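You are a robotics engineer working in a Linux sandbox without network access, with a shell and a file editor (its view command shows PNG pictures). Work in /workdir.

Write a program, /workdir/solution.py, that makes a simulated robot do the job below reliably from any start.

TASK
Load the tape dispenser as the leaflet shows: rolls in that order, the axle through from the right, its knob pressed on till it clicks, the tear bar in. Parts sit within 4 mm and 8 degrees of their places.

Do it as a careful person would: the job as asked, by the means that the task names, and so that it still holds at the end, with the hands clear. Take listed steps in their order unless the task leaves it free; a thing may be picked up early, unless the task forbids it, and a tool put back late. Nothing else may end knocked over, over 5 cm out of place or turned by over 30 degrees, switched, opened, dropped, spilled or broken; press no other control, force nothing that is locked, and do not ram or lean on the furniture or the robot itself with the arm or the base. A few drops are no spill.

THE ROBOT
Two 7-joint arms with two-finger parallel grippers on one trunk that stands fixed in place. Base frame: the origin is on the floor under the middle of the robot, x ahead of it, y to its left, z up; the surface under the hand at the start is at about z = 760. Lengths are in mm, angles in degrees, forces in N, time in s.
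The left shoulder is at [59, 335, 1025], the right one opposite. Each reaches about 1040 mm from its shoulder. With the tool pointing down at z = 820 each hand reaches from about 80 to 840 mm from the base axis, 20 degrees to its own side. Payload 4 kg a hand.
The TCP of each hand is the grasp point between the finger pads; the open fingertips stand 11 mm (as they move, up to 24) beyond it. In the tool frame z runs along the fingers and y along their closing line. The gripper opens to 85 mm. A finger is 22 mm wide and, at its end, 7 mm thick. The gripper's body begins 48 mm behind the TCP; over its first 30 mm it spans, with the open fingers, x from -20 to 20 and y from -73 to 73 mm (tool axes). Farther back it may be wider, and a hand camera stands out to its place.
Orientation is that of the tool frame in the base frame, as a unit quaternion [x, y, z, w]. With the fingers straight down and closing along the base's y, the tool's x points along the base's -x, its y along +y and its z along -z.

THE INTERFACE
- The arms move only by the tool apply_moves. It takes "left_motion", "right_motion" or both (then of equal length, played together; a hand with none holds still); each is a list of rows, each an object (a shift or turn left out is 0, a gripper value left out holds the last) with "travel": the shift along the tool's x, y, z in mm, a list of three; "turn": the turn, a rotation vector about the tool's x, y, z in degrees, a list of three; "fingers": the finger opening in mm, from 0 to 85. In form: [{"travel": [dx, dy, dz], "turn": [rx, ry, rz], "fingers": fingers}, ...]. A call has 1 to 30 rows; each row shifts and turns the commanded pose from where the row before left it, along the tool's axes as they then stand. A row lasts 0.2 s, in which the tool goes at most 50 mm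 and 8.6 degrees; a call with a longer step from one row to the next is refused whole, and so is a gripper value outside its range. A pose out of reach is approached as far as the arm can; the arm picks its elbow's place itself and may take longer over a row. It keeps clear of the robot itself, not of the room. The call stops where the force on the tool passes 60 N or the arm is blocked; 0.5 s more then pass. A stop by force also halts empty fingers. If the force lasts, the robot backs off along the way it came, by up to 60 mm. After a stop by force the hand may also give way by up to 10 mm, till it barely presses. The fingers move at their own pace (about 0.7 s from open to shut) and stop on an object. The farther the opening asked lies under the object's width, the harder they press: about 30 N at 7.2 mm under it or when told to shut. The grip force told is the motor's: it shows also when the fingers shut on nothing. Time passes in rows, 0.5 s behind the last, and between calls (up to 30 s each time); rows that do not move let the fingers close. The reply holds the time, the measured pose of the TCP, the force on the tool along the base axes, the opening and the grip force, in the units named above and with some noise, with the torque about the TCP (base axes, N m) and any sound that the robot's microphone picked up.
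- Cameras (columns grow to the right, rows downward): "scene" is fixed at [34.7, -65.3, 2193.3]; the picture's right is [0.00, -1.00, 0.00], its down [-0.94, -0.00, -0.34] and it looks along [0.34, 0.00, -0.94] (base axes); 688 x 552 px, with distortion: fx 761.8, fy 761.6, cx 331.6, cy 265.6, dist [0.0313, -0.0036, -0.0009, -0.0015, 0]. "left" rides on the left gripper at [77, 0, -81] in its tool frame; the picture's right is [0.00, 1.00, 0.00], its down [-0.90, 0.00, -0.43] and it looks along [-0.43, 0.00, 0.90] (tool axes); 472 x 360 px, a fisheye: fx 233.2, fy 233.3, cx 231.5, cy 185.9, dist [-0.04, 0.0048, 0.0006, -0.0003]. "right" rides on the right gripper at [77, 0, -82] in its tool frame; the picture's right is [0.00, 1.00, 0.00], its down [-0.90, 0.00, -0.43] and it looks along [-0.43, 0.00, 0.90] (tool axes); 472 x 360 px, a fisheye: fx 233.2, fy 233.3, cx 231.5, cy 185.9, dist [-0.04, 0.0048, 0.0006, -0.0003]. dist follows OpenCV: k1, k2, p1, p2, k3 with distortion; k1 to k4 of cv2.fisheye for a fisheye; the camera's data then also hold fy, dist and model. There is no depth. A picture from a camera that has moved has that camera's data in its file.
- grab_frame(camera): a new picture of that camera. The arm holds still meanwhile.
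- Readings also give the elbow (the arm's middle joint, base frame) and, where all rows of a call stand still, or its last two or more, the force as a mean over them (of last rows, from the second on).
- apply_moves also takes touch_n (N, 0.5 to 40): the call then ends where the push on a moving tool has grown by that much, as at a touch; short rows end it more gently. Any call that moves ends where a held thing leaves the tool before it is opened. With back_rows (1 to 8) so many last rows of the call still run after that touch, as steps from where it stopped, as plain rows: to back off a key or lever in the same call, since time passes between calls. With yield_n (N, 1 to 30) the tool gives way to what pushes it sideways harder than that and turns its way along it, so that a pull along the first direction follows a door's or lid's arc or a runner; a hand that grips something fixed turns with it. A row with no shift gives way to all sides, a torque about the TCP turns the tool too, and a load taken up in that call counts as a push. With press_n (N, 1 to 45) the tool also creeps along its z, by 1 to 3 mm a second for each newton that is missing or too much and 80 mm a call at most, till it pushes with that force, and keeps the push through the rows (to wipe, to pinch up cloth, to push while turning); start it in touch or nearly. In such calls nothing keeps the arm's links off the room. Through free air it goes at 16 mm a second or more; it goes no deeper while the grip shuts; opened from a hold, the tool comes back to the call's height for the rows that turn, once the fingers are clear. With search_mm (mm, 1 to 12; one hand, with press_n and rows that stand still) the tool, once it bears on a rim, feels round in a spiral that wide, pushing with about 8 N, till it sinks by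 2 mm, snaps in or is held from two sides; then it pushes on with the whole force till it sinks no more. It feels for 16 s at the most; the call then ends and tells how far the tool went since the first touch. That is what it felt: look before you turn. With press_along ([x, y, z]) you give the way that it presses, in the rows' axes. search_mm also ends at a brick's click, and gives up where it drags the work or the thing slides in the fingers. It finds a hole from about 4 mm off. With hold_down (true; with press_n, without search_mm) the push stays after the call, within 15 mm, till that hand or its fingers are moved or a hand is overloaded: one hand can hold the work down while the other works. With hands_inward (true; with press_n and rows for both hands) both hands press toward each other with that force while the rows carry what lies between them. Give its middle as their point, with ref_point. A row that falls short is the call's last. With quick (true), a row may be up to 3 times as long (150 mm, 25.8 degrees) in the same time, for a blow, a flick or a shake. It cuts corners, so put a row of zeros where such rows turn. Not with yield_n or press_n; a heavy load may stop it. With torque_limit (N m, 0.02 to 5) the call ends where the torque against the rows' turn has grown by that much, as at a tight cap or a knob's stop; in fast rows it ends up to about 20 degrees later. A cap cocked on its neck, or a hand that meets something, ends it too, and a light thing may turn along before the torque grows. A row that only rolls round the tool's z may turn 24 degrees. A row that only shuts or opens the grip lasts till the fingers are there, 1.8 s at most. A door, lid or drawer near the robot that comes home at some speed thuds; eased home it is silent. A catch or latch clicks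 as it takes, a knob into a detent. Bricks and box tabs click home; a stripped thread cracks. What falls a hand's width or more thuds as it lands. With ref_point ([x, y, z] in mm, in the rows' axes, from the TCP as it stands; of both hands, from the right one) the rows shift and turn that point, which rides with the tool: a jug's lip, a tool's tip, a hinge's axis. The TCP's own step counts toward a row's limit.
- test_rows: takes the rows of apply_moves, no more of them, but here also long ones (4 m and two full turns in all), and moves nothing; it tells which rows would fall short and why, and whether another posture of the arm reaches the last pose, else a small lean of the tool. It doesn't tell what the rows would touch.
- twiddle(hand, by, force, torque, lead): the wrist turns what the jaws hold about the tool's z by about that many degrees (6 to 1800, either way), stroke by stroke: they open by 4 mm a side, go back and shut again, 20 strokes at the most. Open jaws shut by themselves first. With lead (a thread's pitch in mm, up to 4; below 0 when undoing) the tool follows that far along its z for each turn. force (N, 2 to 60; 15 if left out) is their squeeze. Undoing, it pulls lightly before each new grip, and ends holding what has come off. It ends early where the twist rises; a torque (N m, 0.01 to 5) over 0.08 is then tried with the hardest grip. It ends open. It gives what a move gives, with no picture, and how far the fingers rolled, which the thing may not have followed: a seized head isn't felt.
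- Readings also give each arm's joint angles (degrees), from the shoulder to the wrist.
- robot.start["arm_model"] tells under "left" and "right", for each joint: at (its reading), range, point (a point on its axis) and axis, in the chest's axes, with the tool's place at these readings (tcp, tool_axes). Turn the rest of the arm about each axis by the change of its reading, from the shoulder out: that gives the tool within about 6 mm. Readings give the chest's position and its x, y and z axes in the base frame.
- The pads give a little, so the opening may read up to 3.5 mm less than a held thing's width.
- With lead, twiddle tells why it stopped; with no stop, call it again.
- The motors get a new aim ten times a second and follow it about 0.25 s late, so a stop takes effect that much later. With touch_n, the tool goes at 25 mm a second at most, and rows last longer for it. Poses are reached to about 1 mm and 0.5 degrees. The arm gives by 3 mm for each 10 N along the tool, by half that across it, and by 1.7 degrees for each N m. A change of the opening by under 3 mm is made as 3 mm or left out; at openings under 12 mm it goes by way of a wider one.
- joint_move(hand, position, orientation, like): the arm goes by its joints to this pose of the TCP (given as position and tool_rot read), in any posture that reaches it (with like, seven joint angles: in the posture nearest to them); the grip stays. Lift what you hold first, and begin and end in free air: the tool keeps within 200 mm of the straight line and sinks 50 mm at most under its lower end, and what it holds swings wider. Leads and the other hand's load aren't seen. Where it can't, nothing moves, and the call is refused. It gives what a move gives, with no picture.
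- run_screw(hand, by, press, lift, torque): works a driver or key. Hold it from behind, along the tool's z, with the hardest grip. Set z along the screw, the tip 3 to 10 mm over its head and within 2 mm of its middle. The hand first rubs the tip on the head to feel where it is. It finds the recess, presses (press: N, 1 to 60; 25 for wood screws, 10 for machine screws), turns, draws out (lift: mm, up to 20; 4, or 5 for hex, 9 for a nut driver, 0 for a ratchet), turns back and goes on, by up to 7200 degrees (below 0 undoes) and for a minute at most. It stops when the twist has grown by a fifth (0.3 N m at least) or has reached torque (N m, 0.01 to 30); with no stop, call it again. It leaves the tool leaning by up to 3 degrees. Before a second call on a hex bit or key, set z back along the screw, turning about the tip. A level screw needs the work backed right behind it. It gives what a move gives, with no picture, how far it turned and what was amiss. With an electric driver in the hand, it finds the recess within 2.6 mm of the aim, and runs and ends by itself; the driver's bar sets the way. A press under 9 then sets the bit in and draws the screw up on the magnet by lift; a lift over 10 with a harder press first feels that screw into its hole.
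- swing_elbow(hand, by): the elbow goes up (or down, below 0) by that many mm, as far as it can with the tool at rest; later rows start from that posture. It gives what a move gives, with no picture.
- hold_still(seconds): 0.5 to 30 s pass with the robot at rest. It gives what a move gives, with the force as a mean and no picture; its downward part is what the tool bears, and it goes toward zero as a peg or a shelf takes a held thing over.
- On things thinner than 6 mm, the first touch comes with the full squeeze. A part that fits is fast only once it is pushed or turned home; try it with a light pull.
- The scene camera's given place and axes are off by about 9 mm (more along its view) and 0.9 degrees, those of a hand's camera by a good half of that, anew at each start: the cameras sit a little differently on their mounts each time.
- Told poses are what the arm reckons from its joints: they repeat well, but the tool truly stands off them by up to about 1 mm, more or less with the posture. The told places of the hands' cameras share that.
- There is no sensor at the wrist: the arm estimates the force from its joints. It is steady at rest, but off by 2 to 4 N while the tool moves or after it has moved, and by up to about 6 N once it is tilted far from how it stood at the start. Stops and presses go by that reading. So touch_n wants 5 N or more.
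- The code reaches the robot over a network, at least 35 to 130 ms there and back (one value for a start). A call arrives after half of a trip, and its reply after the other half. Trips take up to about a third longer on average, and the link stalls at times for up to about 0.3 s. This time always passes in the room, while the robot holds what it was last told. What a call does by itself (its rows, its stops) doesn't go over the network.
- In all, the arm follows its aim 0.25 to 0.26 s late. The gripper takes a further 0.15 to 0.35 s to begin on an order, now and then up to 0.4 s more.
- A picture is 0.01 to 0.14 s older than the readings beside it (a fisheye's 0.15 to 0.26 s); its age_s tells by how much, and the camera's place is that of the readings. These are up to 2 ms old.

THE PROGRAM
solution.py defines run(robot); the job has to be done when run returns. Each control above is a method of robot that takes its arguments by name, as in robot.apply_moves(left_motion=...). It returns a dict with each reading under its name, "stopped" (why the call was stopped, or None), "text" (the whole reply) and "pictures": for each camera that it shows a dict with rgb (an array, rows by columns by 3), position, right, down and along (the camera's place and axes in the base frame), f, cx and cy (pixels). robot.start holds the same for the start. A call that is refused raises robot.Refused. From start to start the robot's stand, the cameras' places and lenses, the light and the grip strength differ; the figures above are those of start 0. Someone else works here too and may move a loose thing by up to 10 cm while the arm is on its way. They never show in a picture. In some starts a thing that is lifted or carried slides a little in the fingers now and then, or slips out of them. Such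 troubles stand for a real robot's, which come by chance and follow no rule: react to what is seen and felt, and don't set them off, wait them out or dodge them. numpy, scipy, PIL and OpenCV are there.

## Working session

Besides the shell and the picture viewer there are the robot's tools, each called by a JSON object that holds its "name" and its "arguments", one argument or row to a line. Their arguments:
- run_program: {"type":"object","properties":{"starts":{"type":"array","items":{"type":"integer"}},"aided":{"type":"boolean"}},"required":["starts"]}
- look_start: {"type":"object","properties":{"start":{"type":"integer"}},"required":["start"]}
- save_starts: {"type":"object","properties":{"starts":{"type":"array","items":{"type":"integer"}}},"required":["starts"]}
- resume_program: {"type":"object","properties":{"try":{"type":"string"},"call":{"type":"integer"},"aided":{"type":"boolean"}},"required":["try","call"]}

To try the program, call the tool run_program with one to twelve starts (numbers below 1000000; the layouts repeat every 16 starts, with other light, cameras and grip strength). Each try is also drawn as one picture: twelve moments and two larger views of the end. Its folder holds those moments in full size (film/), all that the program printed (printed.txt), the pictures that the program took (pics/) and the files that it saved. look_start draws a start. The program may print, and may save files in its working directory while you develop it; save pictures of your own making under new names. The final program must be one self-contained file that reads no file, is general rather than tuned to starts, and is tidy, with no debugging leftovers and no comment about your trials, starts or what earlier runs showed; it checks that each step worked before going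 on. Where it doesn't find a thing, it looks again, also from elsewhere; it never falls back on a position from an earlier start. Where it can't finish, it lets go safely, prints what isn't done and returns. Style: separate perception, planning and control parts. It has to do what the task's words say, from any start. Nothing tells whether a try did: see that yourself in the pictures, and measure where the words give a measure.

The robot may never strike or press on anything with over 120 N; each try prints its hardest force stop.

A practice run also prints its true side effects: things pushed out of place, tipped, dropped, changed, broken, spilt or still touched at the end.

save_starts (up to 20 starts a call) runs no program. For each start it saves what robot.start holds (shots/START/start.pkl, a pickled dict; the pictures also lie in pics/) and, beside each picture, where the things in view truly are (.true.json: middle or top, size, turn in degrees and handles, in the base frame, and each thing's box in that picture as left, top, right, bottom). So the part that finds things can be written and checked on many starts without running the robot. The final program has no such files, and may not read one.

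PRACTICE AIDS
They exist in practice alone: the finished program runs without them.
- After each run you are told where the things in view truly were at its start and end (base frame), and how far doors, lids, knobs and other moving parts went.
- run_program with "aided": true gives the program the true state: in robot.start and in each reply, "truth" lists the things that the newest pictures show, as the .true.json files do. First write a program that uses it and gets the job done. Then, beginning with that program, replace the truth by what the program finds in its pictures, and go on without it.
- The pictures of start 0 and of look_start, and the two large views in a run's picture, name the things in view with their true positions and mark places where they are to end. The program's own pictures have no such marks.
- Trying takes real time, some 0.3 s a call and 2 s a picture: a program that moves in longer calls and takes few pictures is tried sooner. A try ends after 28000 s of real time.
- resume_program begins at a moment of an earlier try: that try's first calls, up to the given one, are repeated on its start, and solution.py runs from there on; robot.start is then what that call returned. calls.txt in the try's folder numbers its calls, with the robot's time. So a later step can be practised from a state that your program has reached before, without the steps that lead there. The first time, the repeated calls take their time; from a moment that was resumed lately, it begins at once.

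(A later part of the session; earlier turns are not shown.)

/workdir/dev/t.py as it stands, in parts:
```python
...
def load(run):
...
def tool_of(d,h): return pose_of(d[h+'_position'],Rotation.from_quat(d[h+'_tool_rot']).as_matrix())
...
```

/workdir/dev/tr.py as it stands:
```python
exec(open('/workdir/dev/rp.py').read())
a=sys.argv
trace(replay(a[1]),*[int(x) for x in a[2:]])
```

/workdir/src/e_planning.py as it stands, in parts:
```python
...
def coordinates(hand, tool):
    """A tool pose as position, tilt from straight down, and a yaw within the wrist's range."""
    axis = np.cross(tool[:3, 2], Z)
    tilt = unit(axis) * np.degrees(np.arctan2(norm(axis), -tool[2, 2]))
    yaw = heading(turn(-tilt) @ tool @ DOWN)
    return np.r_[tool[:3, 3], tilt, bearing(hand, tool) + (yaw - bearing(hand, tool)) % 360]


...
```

{"name": "run_program", "arguments": {
  "starts": [0,1,2,3,4,5,6,7]
}}

```text
start 0: the program ran to its end; ended at 484 s after 246 calls; force stops 0; side effects: none; picture: runs/017_start0/film.png
truly, at the start (base frame, mm): teal tape roll middle [623.0, 144.0, 794.0], turned 0.0 degrees; yellow tape roll middle [513.0, 48.0, 794.0], turned 0.0 degrees; purple tape roll middle [513.0, 96.0, 794.0], turned 0.0 degrees; red tape roll middle [513.0, 192.0, 794.0], turned 0.0 degrees; green tape roll middle [623.0, 96.0, 794.0], turned 0.0 degrees; orange tape roll middle [513.0, 144.0, 794.0], turned 0.0 degrees; blue tape roll middle [623.0, 192.0, 794.0], turned 0.0 degrees; wooden axle middle [513.0, -390.0, 796.0], turned 0.0 degrees; tear bar middle [500.0, -150.0, 783.0], turned -90.0 degrees; red axle knob middle [514.0, -10.0, 785.0], turned 180.0 degrees; black tape roll middle [513.0, 240.0, 794.0], turned 0.0 degrees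; pink tape roll middle [623.0, 240.0, 794.0], turned 0.0 degrees; tape project board middle [575.0, -130.0, 776.0], turned -90.0 degrees; tape stand middle [607.0, -110.0, 799.0], turned -90.0 degrees; tape dispenser leaflet middle [782.0, 250.0, 893.0], turned -90.0 degrees; green marker middle [775.0, -140.0, 789.0], turned -179.0 degrees
truly, at the end (base frame, mm): teal tape roll middle [618.0, -47.0, 808.0], turned 0.0 degrees; yellow tape roll middle [619.0, -68.0, 808.0], turned 0.0 degrees; purple tape roll middle [620.0, -89.0, 807.0], turned 0.0 degrees; red tape roll middle [622.0, -110.0, 807.0], turned 180.0 degrees; green tape roll middle [737.0, -101.0, 786.0], turned 2.0 degrees; orange tape roll middle [513.0, 144.0, 794.0], turned 0.0 degrees; blue tape roll middle [623.0, 192.0, 794.0], turned 0.0 degrees; wooden axle middle [513.0, -390.0, 796.0], turned 0.0 degrees; tear bar middle [500.0, -150.0, 783.0], turned -90.0 degrees; red axle knob middle [514.0, -10.0, 785.0], turned 180.0 degrees; black tape roll middle [513.0, 240.0, 794.0], turned 0.0 degrees; pink tape roll middle [623.0, 240.0, 794.0], turned 0.0 degrees; tape project board middle [575.0, -130.0, 776.0], turned -90.0 degrees; tape stand middle [607.0, -110.0, 799.0], turned -90.0 degrees; tape dispenser leaflet middle [782.0, 250.0, 893.0], turned -90.0 degrees
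roll 3: DROPPED at row 8
roll 5: DROPPED at row 6
roll 5: there is no room to grip the roll
roll 5: there is no room to grip the roll
roll 5: the roll is not found again
roll 5: the roll is not found again
roll 5: the roll is not found again
roll 5: there is no room to grip the roll
roll 5: the roll is not found again
Not done: roll 5, roll 6, roll 7, the check of the rolls, the axle, the knob, the tear bar, the final check

start 1: the program ran to its end; ended at 172 s after 97 calls; force stops 0; side effects: none; picture: runs/017_start1/film.png
truly, at the start (base frame, mm): teal tape roll middle [574.0, 194.0, 794.0], turned 0.0 degrees; yellow tape roll middle [463.0, 98.0, 794.0], turned 0.0 degrees; purple tape roll middle [464.0, 146.0, 794.0], turned 0.0 degrees; red tape roll middle [464.0, 242.0, 794.0], turned 0.0 degrees; green tape roll middle [574.0, 146.0, 794.0], turned 0.0 degrees; orange tape roll middle [464.0, 194.0, 794.0], turned 0.0 degrees; blue tape roll middle [574.0, 242.0, 794.0], turned 0.0 degrees; wooden axle middle [463.0, -340.0, 796.0], turned 0.0 degrees; tear bar middle [450.0, -100.0, 783.0], turned -90.0 degrees; red axle knob middle [464.0, 40.0, 785.0], turned 180.0 degrees; black tape roll middle [464.0, 290.0, 794.0], turned 0.0 degrees; pink tape roll middle [574.0, 290.0, 794.0], turned 0.0 degrees; tape dispenser leaflet middle [732.0, 300.0, 893.0], turned -90.0 degrees; tape stand middle [557.0, -60.0, 799.0], turned -90.0 degrees; tape project board middle [525.0, -80.0, 776.0], turned -90.0 degrees; green marker middle [725.0, -90.0, 789.0], turned -179.0 degrees
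truly, at the end (base frame, mm): teal tape roll middle [571.0, 3.0, 808.0], turned 2.0 degrees; yellow tape roll middle [568.0, -19.0, 808.0], turned 0.0 degrees; purple tape roll middle [571.0, -39.0, 808.0], turned 0.0 degrees; red tape roll middle [464.0, 242.0, 794.0], turned 0.0 degrees; green tape roll middle [574.0, 146.0, 794.0], turned 0.0 degrees; orange tape roll middle [464.0, 194.0, 794.0], turned 0.0 degrees; blue tape roll middle [574.0, 242.0, 794.0], turned 0.0 degrees; wooden axle middle [463.0, -340.0, 796.0], turned 0.0 degrees; tear bar middle [450.0, -100.0, 783.0], turned -90.0 degrees; red axle knob middle [464.0, 40.0, 785.0], turned 180.0 degrees; black tape roll middle [464.0, 290.0, 794.0], turned 0.0 degrees; pink tape roll middle [574.0, 290.0, 794.0], turned 0.0 degrees; tape dispenser leaflet middle [732.0, 300.0, 893.0], turned -90.0 degrees; tape project board middle [525.0, -80.0, 776.0], turned -90.0 degrees; tape stand middle [557.0, -60.0, 799.0], turned -90.0 degrees
truly, parts that move: front half of the glue book turns from 180 (shut) to 0 (open) degrees: -0 at the start, -0 to -0 on the way, -0 at the end
roll 2: DROPPED at row 7
roll 4: joint_move was refused: it found no way there; nothing moved
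roll 4: joint_move was refused: it found no way there; nothing moved
roll 4: stopped in row 3 (right hand): the arm was blocked (hand on the other arm); the commanded pose is now the measured one
roll 4: joint_move was refused: it found no way there; nothing moved
roll 4: joint_move was refused: it found no way there; nothing moved
roll 4: joint_move was refused: it found no way there; nothing moved
roll 4: joint_move was refused: it found no way there; nothing moved
roll 4: joint_move was refused: it found no way there; nothing moved
Not done: roll 4, roll 5, roll 6, roll 7, the check of the rolls, the axle, the knob, the tear bar, the final check

start 2: the program ran to its end; ended at 460 s after 230 calls; force stops 0; side effects: none; picture: runs/017_start2/film.png
truly, at the start (base frame, mm): teal tape roll middle [723.0, 44.0, 794.0], turned 0.0 degrees; yellow tape roll middle [613.0, -52.0, 794.0], turned 0.0 degrees; purple tape roll middle [613.0, -4.0, 794.0], turned 0.0 degrees; red tape roll middle [613.0, 92.0, 794.0], turned 0.0 degrees; green tape roll middle [723.0, -4.0, 794.0], turned 0.0 degrees; orange tape roll middle [613.0, 44.0, 794.0], turned 0.0 degrees; blue tape roll middle [723.0, 92.0, 794.0], turned 0.0 degrees; wooden axle middle [613.0, -491.0, 796.0], turned 0.0 degrees; tear bar middle [600.0, -250.0, 783.0], turned -90.0 degrees; red axle knob middle [614.0, -110.0, 785.0], turned 180.0 degrees; black tape roll middle [614.0, 140.0, 794.0], turned 0.0 degrees; pink tape roll middle [724.0, 140.0, 794.0], turned 0.0 degrees; tape project board middle [675.0, -230.0, 776.0], turned -90.0 degrees; tape stand middle [707.0, -210.0, 799.0], turned -90.0 degrees; tape dispenser leaflet middle [882.0, 150.0, 893.0],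 turned -90.0 degrees
truly, at the end (base frame, mm): teal tape roll middle [722.0, -147.0, 808.0], turned 180.0 degrees; yellow tape roll middle [719.0, -169.0, 808.0], turned 0.0 degrees; purple tape roll middle [718.0, -189.0, 807.0], turned 0.0 degrees; red tape roll middle [721.0, -211.0, 808.0], turned -180.0 degrees; green tape roll middle [721.0, -231.0, 808.0], turned -179.0 degrees; orange tape roll middle [722.0, -252.0, 807.0], turned 180.0 degrees; blue tape roll middle [718.0, -272.0, 807.0], turned 180.0 degrees; wooden axle middle [720.0, -216.0, 807.0], turned 0.0 degrees; tear bar middle [600.0, -250.0, 783.0], turned -90.0 degrees; red axle knob middle [648.0, -119.0, 785.0], turned -2.0 degrees; black tape roll middle [614.0, 140.0, 794.0], turned 0.0 degrees; tape project board middle [675.0, -230.0, 776.0], turned -90.0 degrees; tape stand middle [707.0, -210.0, 799.0], turned -90.0 degrees; pink tape roll middle [724.0, 140.0, 794.0], turned 0.0 degrees
roll 5: DROPPED at row 0
roll 6: DROPPED at row 7
the knob: DROPPED at row 3
the knob: there is no room to grip the knob
the knob: there is no room to grip the knob
the knob: there is no room to grip the knob
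the knob: there is no room to grip the knob
the knob: there is no room to grip the knob
the knob: there is no room to grip the knob
the knob: there is no room to grip the knob
Not done: the knob, the tear bar, the final check

start 3: the program ran to its end; ended at 624 s after 344 calls; force stops 0; side effects: none; picture: runs/017_start3/film.png
truly, at the start (base frame, mm): teal tape roll middle [623.0, 94.0, 794.0], turned 0.0 degrees; yellow tape roll middle [513.0, -2.0, 794.0], turned 0.0 degrees; purple tape roll middle [513.0, 46.0, 794.0], turned 0.0 degrees; red tape roll middle [514.0, 142.0, 794.0], turned 0.0 degrees; green tape roll middle [623.0, 46.0, 794.0], turned 0.0 degrees; orange tape roll middle [513.0, 94.0, 794.0], turned 0.0 degrees; blue tape roll middle [624.0, 142.0, 794.0], turned 0.0 degrees; wooden axle middle [513.0, -441.0, 796.0], turned 0.0 degrees; tear bar middle [500.0, -200.0, 783.0], turned -90.0 degrees; red axle knob middle [514.0, -60.0, 785.0], turned 180.0 degrees; black tape roll middle [514.0, 190.0, 794.0], turned 0.0 degrees; pink tape roll middle [624.0, 190.0, 794.0], turned 0.0 degrees; tape project board middle [575.0, -180.0, 776.0], turned -90.0 degrees; tape stand middle [607.0, -160.0, 799.0], turned -90.0 degrees; tape dispenser leaflet middle [782.0, 200.0, 893.0], turned -90.0 degrees
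truly, at the end (base frame, mm): teal tape roll middle [620.0, -97.0, 808.0], turned -180.0 degrees; yellow tape roll middle [620.0, -118.0, 808.0], turned -1.0 degrees; purple tape roll middle [618.0, -139.0, 808.0], turned 0.0 degrees; red tape roll middle [618.0, -159.0, 808.0], turned 0.0 degrees; green tape roll middle [734.0, -70.0, 767.0], turned 63.0 degrees; orange tape roll middle [513.0, 94.0, 794.0], turned 0.0 degrees; blue tape roll middle [624.0, 142.0, 794.0], turned 0.0 degrees; wooden axle middle [513.0, -441.0, 796.0], turned 0.0 degrees; tear bar middle [500.0, -200.0, 783.0], turned -90.0 degrees; red axle knob middle [514.0, -60.0, 785.0], turned 180.0 degrees; black tape roll middle [514.0, 190.0, 794.0], turned 0.0 degrees; tape project board middle [575.0, -180.0, 776.0], turned -90.0 degrees; pink tape roll middle [624.0, 190.0, 794.0], turned 0.0 degrees; tape stand middle [607.0, -160.0, 799.0], turned -90.0 degrees; tape dispenser leaflet middle [782.0, 200.0, 893.0], turned -90.0 degrees; cap of the green marker middle [776.0, -241.0, 790.0], turned -179.0 degrees
roll 5: DROPPED at row 5
roll 5: the roll is not found again
roll 5: the roll is not found again
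roll 5: the roll is not found again
roll 5: the roll is not found again
roll 5: the roll is not found again
roll 5: the roll is not found again
roll 5: the roll is not found again
Not done: roll 5, roll 6, roll 7, the check of the rolls, the axle, the knob, the tear bar, the final check

start 4: the program ran to its end; ended at 419 s after 231 calls; force stops 0; side effects: none; picture: runs/017_start4/film.png
truly, at the start (base frame, mm): teal tape roll middle [724.0, 194.0, 794.0], turned 0.0 degrees; yellow tape roll middle [613.0, 98.0, 794.0], turned 0.0 degrees; purple tape roll middle [614.0, 146.0, 794.0], turned 0.0 degrees; red tape roll middle [614.0, 242.0, 794.0], turned 0.0 degrees; green tape roll middle [724.0, 146.0, 794.0], turned 0.0 degrees; orange tape roll middle [614.0, 194.0, 794.0], turned 0.0 degrees; blue tape roll middle [724.0, 242.0, 794.0], turned 0.0 degrees; wooden axle middle [613.0, -341.0, 796.0], turned 0.0 degrees; tear bar middle [600.0, -100.0, 783.0], turned -90.0 degrees; red axle knob middle [614.0, 40.0, 785.0], turned 180.0 degrees; tape project board middle [675.0, -80.0, 776.0], turned -90.0 degrees; tape stand middle [707.0, -60.0, 799.0], turned -90.0 degrees; black tape roll middle [614.0, 290.0, 794.0], turned 0.0 degrees; pink tape roll middle [724.0, 290.0, 794.0], turned 0.0 degrees; green marker middle [875.0, -90.0, 789.0], turned -179.0 degrees; blue marker middle [893.0, -89.0, 790.0], turned 0.0 degrees
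truly, at the end (base frame, mm): teal tape roll middle [721.0, 3.0, 808.0], turned 1.0 degrees; yellow tape roll middle [722.0, -19.0, 807.0], turned 0.0 degrees; purple tape roll middle [722.0, -39.0, 808.0], turned 0.0 degrees; red tape roll middle [721.0, -60.0, 808.0], turned 0.0 degrees; green tape roll middle [721.0, -81.0, 808.0], turned 0.0 degrees; orange tape roll middle [722.0, -103.0, 807.0], turned 0.0 degrees; blue tape roll middle [719.0, -123.0, 808.0], turned -180.0 degrees; wooden axle middle [720.0, -66.0, 807.0], turned 180.0 degrees; tear bar middle [675.0, -59.0, 811.0], turned -90.0 degrees; red axle knob middle [720.0, 47.0, 807.0], turned 180.0 degrees; black tape roll middle [614.0, 290.0, 794.0], turned 0.0 degrees; pink tape roll middle [724.0, 290.0, 794.0], turned 0.0 degrees; tape project board middle [675.0, -80.0, 776.0], turned -90.0 degrees
roll 5: DROPPED at row 2
roll 7: DROPPED at row 3
the axle: DROPPED at row 7
the tear bar: the tear bar is not where it was
The dispenser is loaded.

start 5: the program ran to its end; ended at 535 s after 270 calls; force stops 0; side effects: none; picture: runs/017_start5/film.png
truly, at the start (base frame, mm): teal tape roll middle [723.0, 94.0, 794.0], turned 0.0 degrees; yellow tape roll middle [613.0, -2.0, 794.0], turned 0.0 degrees; purple tape roll middle [613.0, 46.0, 794.0], turned 0.0 degrees; red tape roll middle [614.0, 142.0, 794.0], turned 0.0 degrees; green tape roll middle [723.0, 46.0, 794.0], turned 0.0 degrees; orange tape roll middle [613.0, 94.0, 794.0], turned 0.0 degrees; blue tape roll middle [724.0, 142.0, 794.0], turned 0.0 degrees; wooden axle middle [613.0, -441.0, 796.0], turned 0.0 degrees; tear bar middle [600.0, -200.0, 783.0], turned -90.0 degrees; red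 axle knob middle [614.0, -60.0, 785.0], turned 180.0 degrees; black tape roll middle [614.0, 190.0, 794.0], turned 0.0 degrees; pink tape roll middle [724.0, 190.0, 794.0], turned 0.0 degrees; tape project board middle [675.0, -180.0, 776.0], turned -90.0 degrees; tape stand middle [707.0, -160.0, 799.0], turned -90.0 degrees; tape dispenser leaflet middle [882.0, 200.0, 893.0], turned -90.0 degrees
truly, at the end (base frame, mm): teal tape roll middle [722.0, -97.0, 808.0], turned 0.0 degrees; yellow tape roll middle [718.0, -119.0, 807.0], turned 0.0 degrees; purple tape roll middle [722.0, -138.0, 808.0], turned 180.0 degrees; red tape roll middle [721.0, -160.0, 808.0], turned 180.0 degrees; green tape roll middle [720.0, -180.0, 808.0], turned -180.0 degrees; orange tape roll middle [718.0, -202.0, 807.0], turned 0.0 degrees; blue tape roll middle [721.0, -223.0, 808.0], turned -180.0 degrees; wooden axle middle [720.0, -166.0, 807.0], turned 0.0 degrees; tear bar middle [675.0, -159.0, 811.0], turned -90.0 degrees; red axle knob middle [720.0, -52.0, 807.0], turned -180.0 degrees; black tape roll middle [614.0, 190.0, 794.0], turned 0.0 degrees; tape project board middle [675.0, -180.0, 776.0], turned -90.0 degrees; pink tape roll middle [724.0, 190.0, 794.0], turned 0.0 degrees; tape stand middle [707.0, -160.0, 799.0], turned -90.0 degrees
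roll 3: DROPPED at row 2
roll 4: DROPPED at row 0
roll 6: DROPPED at row 6
the knob: DROPPED at row 6
the knob: joint_move was refused: it found no way there; nothing moved
the knob: joint_move was refused: it found no way there; nothing moved
the knob: joint_move was refused: it found no way there; nothing moved
the knob: joint_move was refused: it found no way there; nothing moved
The dispenser is loaded.

start 6: the program ran to its end; ended at 464 s after 278 calls; force stops 0; side effects: tape knob on the floor; picture: runs/017_start6/film.png
truly, at the start (base frame, mm): teal tape roll middle [624.0, 144.0, 794.0], turned 0.0 degrees; yellow tape roll middle [513.0, 48.0, 794.0], turned 0.0 degrees; purple tape roll middle [513.0, 96.0, 794.0], turned 0.0 degrees; red tape roll middle [514.0, 192.0, 794.0], turned 0.0 degrees; green tape roll middle [623.0, 96.0, 794.0], turned 0.0 degrees; orange tape roll middle [514.0, 144.0, 794.0], turned 0.0 degrees; blue tape roll middle [624.0, 192.0, 794.0], turned 0.0 degrees; wooden axle middle [513.0, -391.0, 796.0], turned 0.0 degrees; tear bar middle [500.0, -150.0, 783.0], turned -90.0 degrees; red axle knob middle [514.0, -10.0, 785.0], turned 180.0 degrees; black tape roll middle [514.0, 240.0, 794.0], turned 0.0 degrees; tape stand middle [607.0, -110.0, 799.0], turned -90.0 degrees; tape project board middle [575.0, -130.0, 776.0], turned -90.0 degrees; pink tape roll middle [624.0, 240.0, 794.0], turned 0.0 degrees
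truly, at the end (base frame, mm): teal tape roll middle [622.0, -47.0, 807.0], turned -180.0 degrees; yellow tape roll middle [619.0, -68.0, 808.0], turned 0.0 degrees; purple tape roll middle [618.0, -89.0, 808.0], turned 1.0 degrees; red tape roll middle [618.0, -109.0, 808.0], turned 0.0 degrees; green tape roll middle [620.0, -130.0, 808.0], turned 0.0 degrees; orange tape roll middle [619.0, -152.0, 808.0], turned 0.0 degrees; blue tape roll middle [620.0, -172.0, 808.0], turned 0.0 degrees; wooden axle middle [620.0, -115.0, 807.0], turned 0.0 degrees; tear bar middle [500.0, -150.0, 783.0], turned -90.0 degrees; black tape roll middle [514.0, 240.0, 794.0], turned 0.0 degrees; pink tape roll middle [624.0, 240.0, 794.0], turned 0.0 degrees; tape project board middle [575.0, -130.0, 776.0], turned -90.0 degrees; tape stand middle [607.0, -110.0, 799.0], turned -90.0 degrees; tape dispenser leaflet middle [782.0, 250.0, 893.0], turned -90.0 degrees
roll 1: DROPPED at row 0
roll 6: DROPPED at row 1
the knob: DROPPED at row 5
the knob: the knob is not found again
the knob: the knob is not found again
the knob: the knob is not found again
the knob: the knob is not found again
the knob: the knob is not found again
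the knob: the knob is not found again
the knob: the knob is not found again
Not done: the knob, the tear bar, the final check

start 7: the program ran to its end; ended at 399 s after 238 calls; force stops 1, the hardest at 66 N; side effects: none; picture: runs/017_start7/film.png
truly, at the start (base frame, mm): teal tape roll middle [574.0, 194.0, 794.0], turned 0.0 degrees; yellow tape roll middle [463.0, 98.0, 794.0], turned 0.0 degrees; purple tape roll middle [464.0, 146.0, 794.0], turned 0.0 degrees; red tape roll middle [464.0, 242.0, 794.0], turned 0.0 degrees; green tape roll middle [574.0, 146.0, 794.0], turned 0.0 degrees; orange tape roll middle [464.0, 194.0, 794.0], turned 0.0 degrees; blue tape roll middle [574.0, 242.0, 794.0], turned 0.0 degrees; wooden axle middle [463.0, -340.0, 796.0], turned 0.0 degrees; tear bar middle [450.0, -100.0, 783.0], turned -90.0 degrees; red axle knob middle [464.0, 40.0, 785.0], turned 180.0 degrees; black tape roll middle [464.0, 290.0, 794.0], turned 0.0 degrees; tape stand middle [557.0, -60.0, 799.0], turned -90.0 degrees; tape project board middle [525.0, -80.0, 776.0], turned -90.0 degrees; pink tape roll middle [574.0, 290.0, 794.0], turned 0.0 degrees; tape dispenser leaflet middle [732.0, 300.0, 893.0], turned -90.0 degrees; green marker middle [725.0, -90.0, 789.0], turned -179.0 degrees
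truly, at the end (base frame, mm): teal tape roll middle [568.0, 3.0, 808.0], turned 0.0 degrees; yellow tape roll middle [568.0, -19.0, 808.0], turned 0.0 degrees; purple tape roll middle [568.0, -39.0, 807.0], turned 0.0 degrees; red tape roll middle [464.0, 242.0, 794.0], turned 0.0 degrees; green tape roll middle [574.0, 146.0, 794.0], turned 0.0 degrees; orange tape roll middle [464.0, 194.0, 794.0], turned 0.0 degrees; blue tape roll middle [574.0, 242.0, 794.0], turned 0.0 degrees; wooden axle middle [463.0, -340.0, 796.0], turned 0.0 degrees; tear bar middle [450.0, -100.0, 783.0], turned -90.0 degrees; red axle knob middle [464.0, 40.0, 785.0], turned 180.0 degrees; black tape roll middle [464.0, 290.0, 794.0], turned 0.0 degrees; pink tape roll middle [574.0, 290.0, 794.0], turned 0.0 degrees; tape dispenser leaflet middle [732.0, 300.0, 893.0], turned -90.0 degrees; tape project board middle [525.0, -80.0, 776.0], turned -90.0 degrees; tape stand middle [557.0, -60.0, 799.0], turned -90.0 degrees; cap of the green marker middle [726.0, -141.0, 790.0], turned -179.0 degrees
reading the order of the rolls: the leaflet's rolls are not all found
reading the order of the rolls: the leaflet's rolls are not all found
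reading the order of the rolls: the leaflet's rolls are not all found
reading the order of the rolls: the leaflet's rolls are not all found
roll 2: DROPPED at row 4
roll 2: the roll is not seen in the fingers
roll 2: the roll is not seen in the fingers
roll 4: joint_move was refused: it found no way there; nothing moved
roll 4: joint_move was refused: it found no way there; nothing moved
roll 4: joint_move was refused: it found no way there; nothing moved
roll 4: joint_move was refused: it found no way there; nothing moved
roll 4: joint_move was refused: it found no way there; nothing moved
roll 4: joint_move was refused: it found no way there; nothing moved
roll 4: joint_move was refused: it found no way there; nothing moved
roll 4: stopped in row 13 (right hand): the force on the tool passed its limit at 66 N (the readings are from after the stop) (hand on the other arm); the commanded pose is now the measured one
Not done: roll 4, roll 5, roll 6, roll 7, the check of the rolls, the axle, the knob, the tear bar, the final check
```

```bash
cd /workdir && for k in 0 1 2 3 4 5 6 7; do echo $k; done | xargs -P2 -I{} sh -c 'python3 dev/tr.py 017_start{} > runs/017_start{}/trace.txt 2>&1'; tail -n 12 runs/017_start1/trace.txt | cut -c1-330; python3 - <<'E'
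exec(open('/workdir/dev/t.py').read())
s,c=pickle.load(open('runs/017_start1/rec.pkl','rb'))
for i,(n,a,r) in enumerate(c):
    if i<58 or i>78: continue
    if isinstance(r,str): print(i+1,n,a.get('hand'),np.round(a.get('position',0)),r[:60]); continue
    if n=='grab_frame': print(i+1,n,a); continue
    h='left' if 'left_motion' in a or a.get('hand')=='left' else 'right'
    print(i+1,n,h,len(a.get(h+'_motion',[])),coordinates(h,tool_of(r,h)).round(),np.round(r[h+'_joint angles']),(r['stopped'] or '')[:50], [k for k in r if 'short' in k or 'row' in k])
E
```

```text
11 #33 74s l look_at_held<hover<LR | roll0 0.80 [0.4, -0.5, 0.8] | stand 0.82 [0.1, 0.4, 0.1] | #35 8  l:d[0.3, -0.2, -0.4] F[2, 1, 1]
12 #37 78s l astray<confirm<LR | stand 0.81 [0.0, -0.2, -0.1] | roll0 0.73 [-1.3, -1.1, 0.3]
13 #39 81s l aim_at<pick<pick<fetch<LR | roll7 0.71 [-0.7, -0.2, 1.2] | #41 8  l:d[0.6, 1.0, -0.3] F[0, 0, 1] | "roll 2: DROPPED at row 7"
14 #46 95s r view_board<recover<pick<pick<fetch<LR | roll7 0.79 [573, -18, 806]
15 #48 99s r examine<recover<pick<pick<fetch<LR | 
16 #50 102s r examine<recover<pick<pick<fetch<LR | roll7 0.85 [571, -17, 807]
17 #52 107s r aim_at<pick<pick<fetch<LR | roll7 0.83 [-0.0, 0.3, -0.4] | #54 8  r:d[-0.4, -0.3, -0.1] F[0, 0, 0]
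18 #57 114s r look_at_held<hover<LR | roll7 0.76 [0.2, 0.5, -0.6] | stand 0.77 [-0.3, -0.8, -0.3] | #59 8  r:d[-0.4, -0.2, -0.4] F[0, -1, 0]
19 #61 119s r astray<confirm<LR | stand 0.73 [0.0, 0.0, -0.0] | roll7 0.81 [-1.0, -0.6, -0.2]
20 #63 122s r aim_at<pick<pick<fetch<LR | roll6 0.81 [0.1, -1.4, 0.5] | #65 8  r:d[-0.7, 0.7, -0.1] F[0, -1, 0]
21 #68 129s r look_at_held<hover<LR | roll6 0.79 [-0.4, 0.4, -0.5] | stand 0.74 [-0.3, -0.2, 0.1] | #70 8  r:d[0.1, 0.6, -0.1] F[0, 0, 1]
22 #72 134s r astray<confirm<LR | stand 0.72 [0.2, -0.4, -0.2] | roll6 0.73 [1.6, 0.1, 0.1] | "joint_move was refused: it found no way there; nothing moved" | "joint_move was refused: it found no way there; nothing moved" | #80  stopped in row 3 (right hand): the arm was blocked (hand on  r:d[13.5, -40.5, -29.6] F[1, 0, -2] | "n
59 apply_moves right 4 [569. -19. 823.   1.   0.  -0.  90.] [ 54.  58.  49.  71. -44.  70. -94.]  []
60 apply_moves right 4 [570. -19. 879.   1.   0.  -0.  90.] [ 54.  54.  52.  68. -42.  76. -96.]  []
61 grab_frame {'camera': 'right'}
62 apply_moves right 9 [463. 147. 865.  -0.   0.   0.  90.] [  70.   58.   52.   60.  -43.   79. -117.]  []
63 grab_frame {'camera': 'right'}
64 apply_moves right 1 [463. 147. 850.   0.   0.  -0.  91.] [  70.   59.   51.   62.  -44.   77. -115.]  []
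65 apply_moves right 9 [463. 147. 810.   0.   0.  -0.  91.] [  70.   62.   49.   64.  -45.   72. -114.]  []
66 apply_moves right 1 [463. 147. 810.   0.   0.  -0.  91.] [  70.   62.   49.   64.  -45.   72. -114.]  []
67 apply_moves right 11 [570. -38. 878.   0.   0.  -0.  90.] [ 53.  53.  52.  70. -41.  75. -94.]  []
68 grab_frame {'camera': 'right'}
69 apply_moves right 2 [569. -39. 841.   0.  -0.   0.  90.] [ 53.  55.  51.  73. -43.  70. -92.]  []
70 apply_moves right 4 [569. -38. 824.   0.  -0.   0.  90.] [ 53.  57.  50.  74. -44.  68. -91.]  []
71 apply_moves right 4 [569. -40. 879.   1.  -0.   0.  90.] [ 54.  53.  52.  71. -41.  75. -92.]  []
72 grab_frame {'camera': 'right'}
73 apply_moves right 11 [466. 208. 890.   0.  -7.   0.  93.] [  73.   61.   53.   50.  -41.   80. -123.]  []
74 apply_moves right 3 [ 469.  207. 1006.    1.   -7.    0.   93.] [  67.   57.   54.   31.  -40.   97. -128.]  []
75 joint_move right [453. 243. 960.] it found no way there; nothing moved
76 apply_moves right 5 [466. 207. 890.   1.  -7.   0.  93.] [  73.   61.   54.   50.  -41.   79. -122.]  []
77 apply_moves right 3 [ 468.  207. 1007.    1.   -7.    0.   93.] [  67.   56.   53.   32.  -39.   96. -128.]  []
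78 joint_move right [453. 243. 960.] it found no way there; nothing moved
79 apply_moves right 14 [466. 208. 893.   1.  -7.   0. 272.] [52. 55. -9. 48. 13. 73. 31.]  []
```

```bash
cd /workdir && wc -l src/*.py && cat src/a_geometry.py src/b_shapes.py
```

```text
   69 src/a_geometry.py
  177 src/b_shapes.py
  223 src/c_perception.py
  330 src/d_finding.py
  184 src/e_planning.py
  173 src/f_control.py
  489 src/g_job.py
 1645 total
"""Load a tape dispenser: rolls in the leaflet's order, the axle, its knob and the tear bar.

The hand cameras find every part by fitting its outline. Each part is looked at right before it
is picked, again in the fingers before it is put in, and once more after it has been let go.
Lengths are in mm, angles in degrees, forces in N; poses are 4 x 4 matrices in the base frame.
"""
import functools
import itertools
import operator
from collections import namedtuple

import cv2
import numpy as np
from scipy.optimize import linear_sum_assignment
from scipy.spatial.transform import Rotation


# ----------------------------------------------------------------------------------------------
# Geometry
# ----------------------------------------------------------------------------------------------

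X, Y, Z = np.eye(3)
norm = np.linalg.norm
inverse = np.linalg.inv
first = operator.itemgetter(0)


def unit(vectors):
    return vectors / np.maximum(norm(vectors, axis=-1, keepdims=True), 1e-9)


def pose_of(position=(0, 0, 0), axes=np.eye(3)):
    pose = np.eye(4)
    pose[:3, :3], pose[:3, 3] = axes, position
    return pose


def shift(x=0.0, y=0.0, z=0.0):
    return pose_of((x, y, z))


def turn(vector):
    """The pose that turns about a rotation vector."""
    return pose_of(axes=Rotation.from_rotvec(np.radians(vector)).as_matrix())


def twist(step):
    """The pose that shifts by the first three numbers and turns by the last three."""
    return shift(*step[:3]) @ turn(step[3:])


def step_between(start, end):
    """The twist, in the axes of start, that leads to end."""
    change = inverse(start) @ end
    return np.r_[change[:3, 3], np.degrees(Rotation.from_matrix(change[:3, :3]).as_rotvec())]


def carry(pose, points):
    return np.asarray(points, float) @ pose[:3, :3].T + pose[:3, 3]


def heading(pose):
    """How far a pose's x is turned about the vertical."""
    return np.degrees(np.arctan2(pose[1, 0], pose[0, 0]))


def upright(position, yaw=0.0):
    return shift(*position) @ turn(yaw * Z)


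# ----------------------------------------------------------------------------------------------
# Shapes of the parts. In a part's own frame y runs along its length and z up.
# ----------------------------------------------------------------------------------------------

class Prism:
    """A convex polygon drawn out along one axis.

    Its tint weighs the step in log red, green and blue across its outline, from outside to
    inside, so that a clear edge of this material gives 1 or more.
    """
    SPACING = 3.0

    def __init__(self, polygon, axis, low, high, tint):
        self.tint = tint
        along = np.eye(3)[axis]
        corners = np.insert(np.array(polygon, float), axis, 0.0, axis=1)
        following = np.roll(corners, -1, axis=0)
        sides = unit(np.cross(following - corners, along))
        sides *= np.sign(sides[0] @ (corners[0] - corners.mean(0)))
        self.faces = np.vstack([sides, -along, along])
        self.depths = np.r_[np.sum(sides * corners, axis=1), -low, high]

        count = len(corners)
        edges = [(corners[i] + level * along, following[i] + level * along, i, cap)
                 for level, cap in ((low, count), (high, count + 1)) for i in range(count)]
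        self.flat = high - low < 1
        if not self.flat:
            edges += [(corners[i] + low * along, corners[i] + high * along, i, (i - 1) % count)
                      for i in range(count)]
        points, tangents, between = [], [], []
        for start, end, one, other in edges:
            pieces = max(3 if self.flat and count == 4 else 1, round(norm(end - start) / self.SPACING))
            points += [start + (end - start) * (k + 0.5) / pieces for k in range(pieces)]
            tangents += [end - start] * pieces
            between += [(one, other)] * pieces
        self.points, self.between = np.array(points), np.array(between)
        self.tangents = unit(np.array(tangents))

    def outline(self, eye):
        """Points of the outline as seen from eye, with their tangents and outward directions."""
        facing = (self.faces @ eye > self.depths)[self.between]
        keep = facing[:, 0] != facing[:, 1]
        if self.flat:
            keep &= np.abs(unit(self.points - eye) @ self.faces[-1]) > 0.35
        points, tangents = self.points[keep], self.tangents[keep]
        outward = unit(np.cross(tangents, points - eye))
        outward *= np.sign(np.sum(outward * self.faces[self.between[keep]].sum(1), axis=1))[:, None]
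        return points, tangents, outward

    def distance(self, eye, rays):
        """How far each ray from eye goes till it meets the prism; infinite if it misses."""
        slopes = rays @ self.faces.T
        slopes[np.abs(slopes) < 1e-9] = 1e-9
        crossings = (self.depths - self.faces @ eye) / slopes
        enters = np.where(slopes < 0, crossings, -np.inf).max(1)
        leaves = np.where(slopes > 0, crossings, np.inf).min(1)
        return np.where((enters < leaves) & (leaves > 0), enters, np.inf)

    def depth(self, points):
        """How deep the deepest of the points lies in the prism; below 0 if all are outside."""
        return (self.depths - points @ self.faces.T).min(1).max()


def box(xs, ys, zs, tint):
    (x0, x1), (y0, y1) = xs, ys
    return Prism([(x0, y0), (x1, y0), (x1, y1), (x0, y1)], 2, *zs, tint)


def cylinder(diameter, ys, tint):
    angles = np.linspace(0, 2 * np.pi, 40, endpoint=False)
    return Prism(np.c_[np.cos(angles), np.sin(angles)] * diameter / 2, 1, *sorted(ys), tint)


DARK_WOOD = (1.5, -4.0, -1.5)
LIGHT_WOOD = (2.0, 3.0, 0.0)
AXLE_WOOD = (9.0, 0.0, -9.0)
PALE_WOOD = (2.0, 1.0, -1.0)
RED = (3.0, -3.0, 0.0)
METAL = (-5.0, 0.0, 6.0)
BLACK = (-1.5, -1.0, 0.0)
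GREY = (2.0, 2.0, 2.0)
PRINT = (-0.5, -1.0, -1.0)
BOARD_COLOUR = np.array([0.17, 0.05, -0.22])
KNOB_COLOUR = np.array([0.05, -0.9, -0.6])
PAPER_ON_BOARD = 0.3 - BOARD_COLOUR
STAND_ON_BOARD = np.array([-0.65, -0.85, -0.9])

ROLL_DIAMETER, ROLL_BORE, ROLL_WIDTH = 45.0, 32.0, 15.0
HEAD_DIAMETER, HEAD_LENGTH, SHAFT_LENGTH, PEG_LENGTH = 28.0, 24.0, 192.0, 11.0
KNOB_DIAMETER, KNOB_LENGTH, CHAMFER = 28.0, 22.0, 2.2
BAR_THICKNESS, BAR_LENGTH, BAR_HEIGHT = 4.0, 182.5, 24.0
STAND_END, WALL_THICKNESS, WALL_TOP = 95.5, 12.0, 55.0
SLOT_COUNT, SLOT_PITCH = 7, 20.85
SLOT_YS = ((SLOT_COUNT - 1) / 2 - np.arange(SLOT_COUNT)) * SLOT_PITCH
HOLE_X, HOLE_Z = 13.0, 36.0
GROOVE_X, GROOVE_FLOOR, GROOVE_TOP = -32.4, 28.0, 46.7
SURFACE, BOARD_SIZE, BOARD_THICKNESS, CRADLE_HEIGHT = 760.0, (210.0, 800.0), 11.5, 24.8
PRINT_SCALE, LEAFLET_SLOPE, LEAFLET_GAP = 0.6, 60.0, 8.0
PAD_WIDTH, PAD_LENGTH = 22.0, 37.5


def plate(size, z, tint):
    across, along = np.divide(size, 2)
    return box((-across, across), (-along, along), (z - 0.01, z), tint)


def stand_shape():
    """Its origin lies under its middle, on the board; the groove is on the side of -x."""
    shape = [box((-42.8, 42.8), (-STAND_END, STAND_END), (1.3, 13.1), DARK_WOOD)]
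    front = [(-42.8, 13), (-42.8, 44), (-40.2, GROOVE_TOP), (-30, GROOVE_TOP), (-30, 13)]
    back = [(-30, 13), (-30, GROOVE_TOP), (-7.5, WALL_TOP), (28.5, WALL_TOP), (37.5, 46.5), (37.5, 13)]
    for low in (-STAND_END, STAND_END - WALL_THICKNESS):
        shape += [Prism(profile, 1, low, low + WALL_THICKNESS, DARK_WOOD) for profile in (front, back)]
    for y in (np.arange(SLOT_COUNT + 1) - SLOT_COUNT / 2) * SLOT_PITCH:
        shape.append(box((-2.7, 29.5), (y - 1.4, y + 1.4), (24, 24.01), LIGHT_WOOD))
    return shape


def roll_shape(tape, core):
    half = ROLL_WIDTH / 2
    return [cylinder(ROLL_DIAMETER, (-half, half), tape),
            cylinder(ROLL_BORE, (half, half + 0.01), core),
            cylinder(ROLL_BORE, (-half, -half - 0.01), core)]


def axle_shape():
    """Its origin is the middle of its head."""
    neck = HEAD_LENGTH / 2
    end = neck + SHAFT_LENGTH
    return [cylinder(HEAD_DIAMETER, (CHAMFER - neck, neck), AXLE_WOOD),
            cylinder(HEAD_DIAMETER - 2 * CHAMFER, (-neck, 2 * CHAMFER - neck), AXLE_WOOD),
            cylinder(18, (neck, end - 1), AXLE_WOOD),
            cylinder(10, (end - 1, end + PEG_LENGTH), AXLE_WOOD)]


def knob_shape():
    """Its bore opens toward -y."""
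    half = KNOB_LENGTH / 2
    return [cylinder(KNOB_DIAMETER, (-half, half - CHAMFER), RED),
            cylinder(KNOB_DIAMETER - 2 * CHAMFER, (half - 2 * CHAMFER, half), RED)]


def bar_shape():
    """Only its top: the sides mirror their surroundings."""
    return [plate((BAR_THICKNESS, BAR_LENGTH), BAR_HEIGHT / 2, METAL)]


def surroundings_shape():
    """In the board's frame: the board, the table, and a slope along the leaflet."""
    across, along = np.divide(BOARD_SIZE, 2)
    foot, lean = across + LEAFLET_GAP, 200 / np.tan(np.radians(LEAFLET_SLOPE))
    slope = [(foot, -BOARD_THICKNESS), (foot + lean, -BOARD_THICKNESS), (foot + lean, 200 - BOARD_THICKNESS)]
    return [box((-across, across), (-along, along), (-50, 0), None),
            box((-across - 100, foot), (-along - 100, along + 100), (-50, -BOARD_THICKNESS), None),
            Prism(slope, 1, -along - 100, along + 100, None)]


def fingertip(opening):
    """How far the fingertips stand beyond the TCP."""
    return float(np.interp(opening, (0, 28, 45, 60, 85), (24.3, 24, 22, 19, 10.7)))


def gripper_shape(opening):
    """In the tool frame: both pads with their lighter flanks, and roughly what else hides the view."""
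    tip, half = fingertip(opening), PAD_WIDTH / 2
    heel = tip - PAD_LENGTH
    shape = [box((-40, 40), (-45, 45), (-120, -60), None)]
    for side in (-1, 1):
        face, liner, back = side * (opening / 2 + np.array([0, 1.3, 6.2]))
        flank = [(liner, heel), (back, heel), (back, tip - 0.6), (liner, tip - 0.6)]
        shape += [box((-half, half), (face, liner), (heel, tip - 0.3), BLACK),
                  Prism(flank, 0, half + 0.2, half + 0.21, GREY),
                  box((-8, 8), (liner, back + side * 8), (heel - 8, tip - 5), None),
                  box((-20, 19), (face + side * 2, back + side * 42), (-80, heel - 6), None)]
    return shape
```

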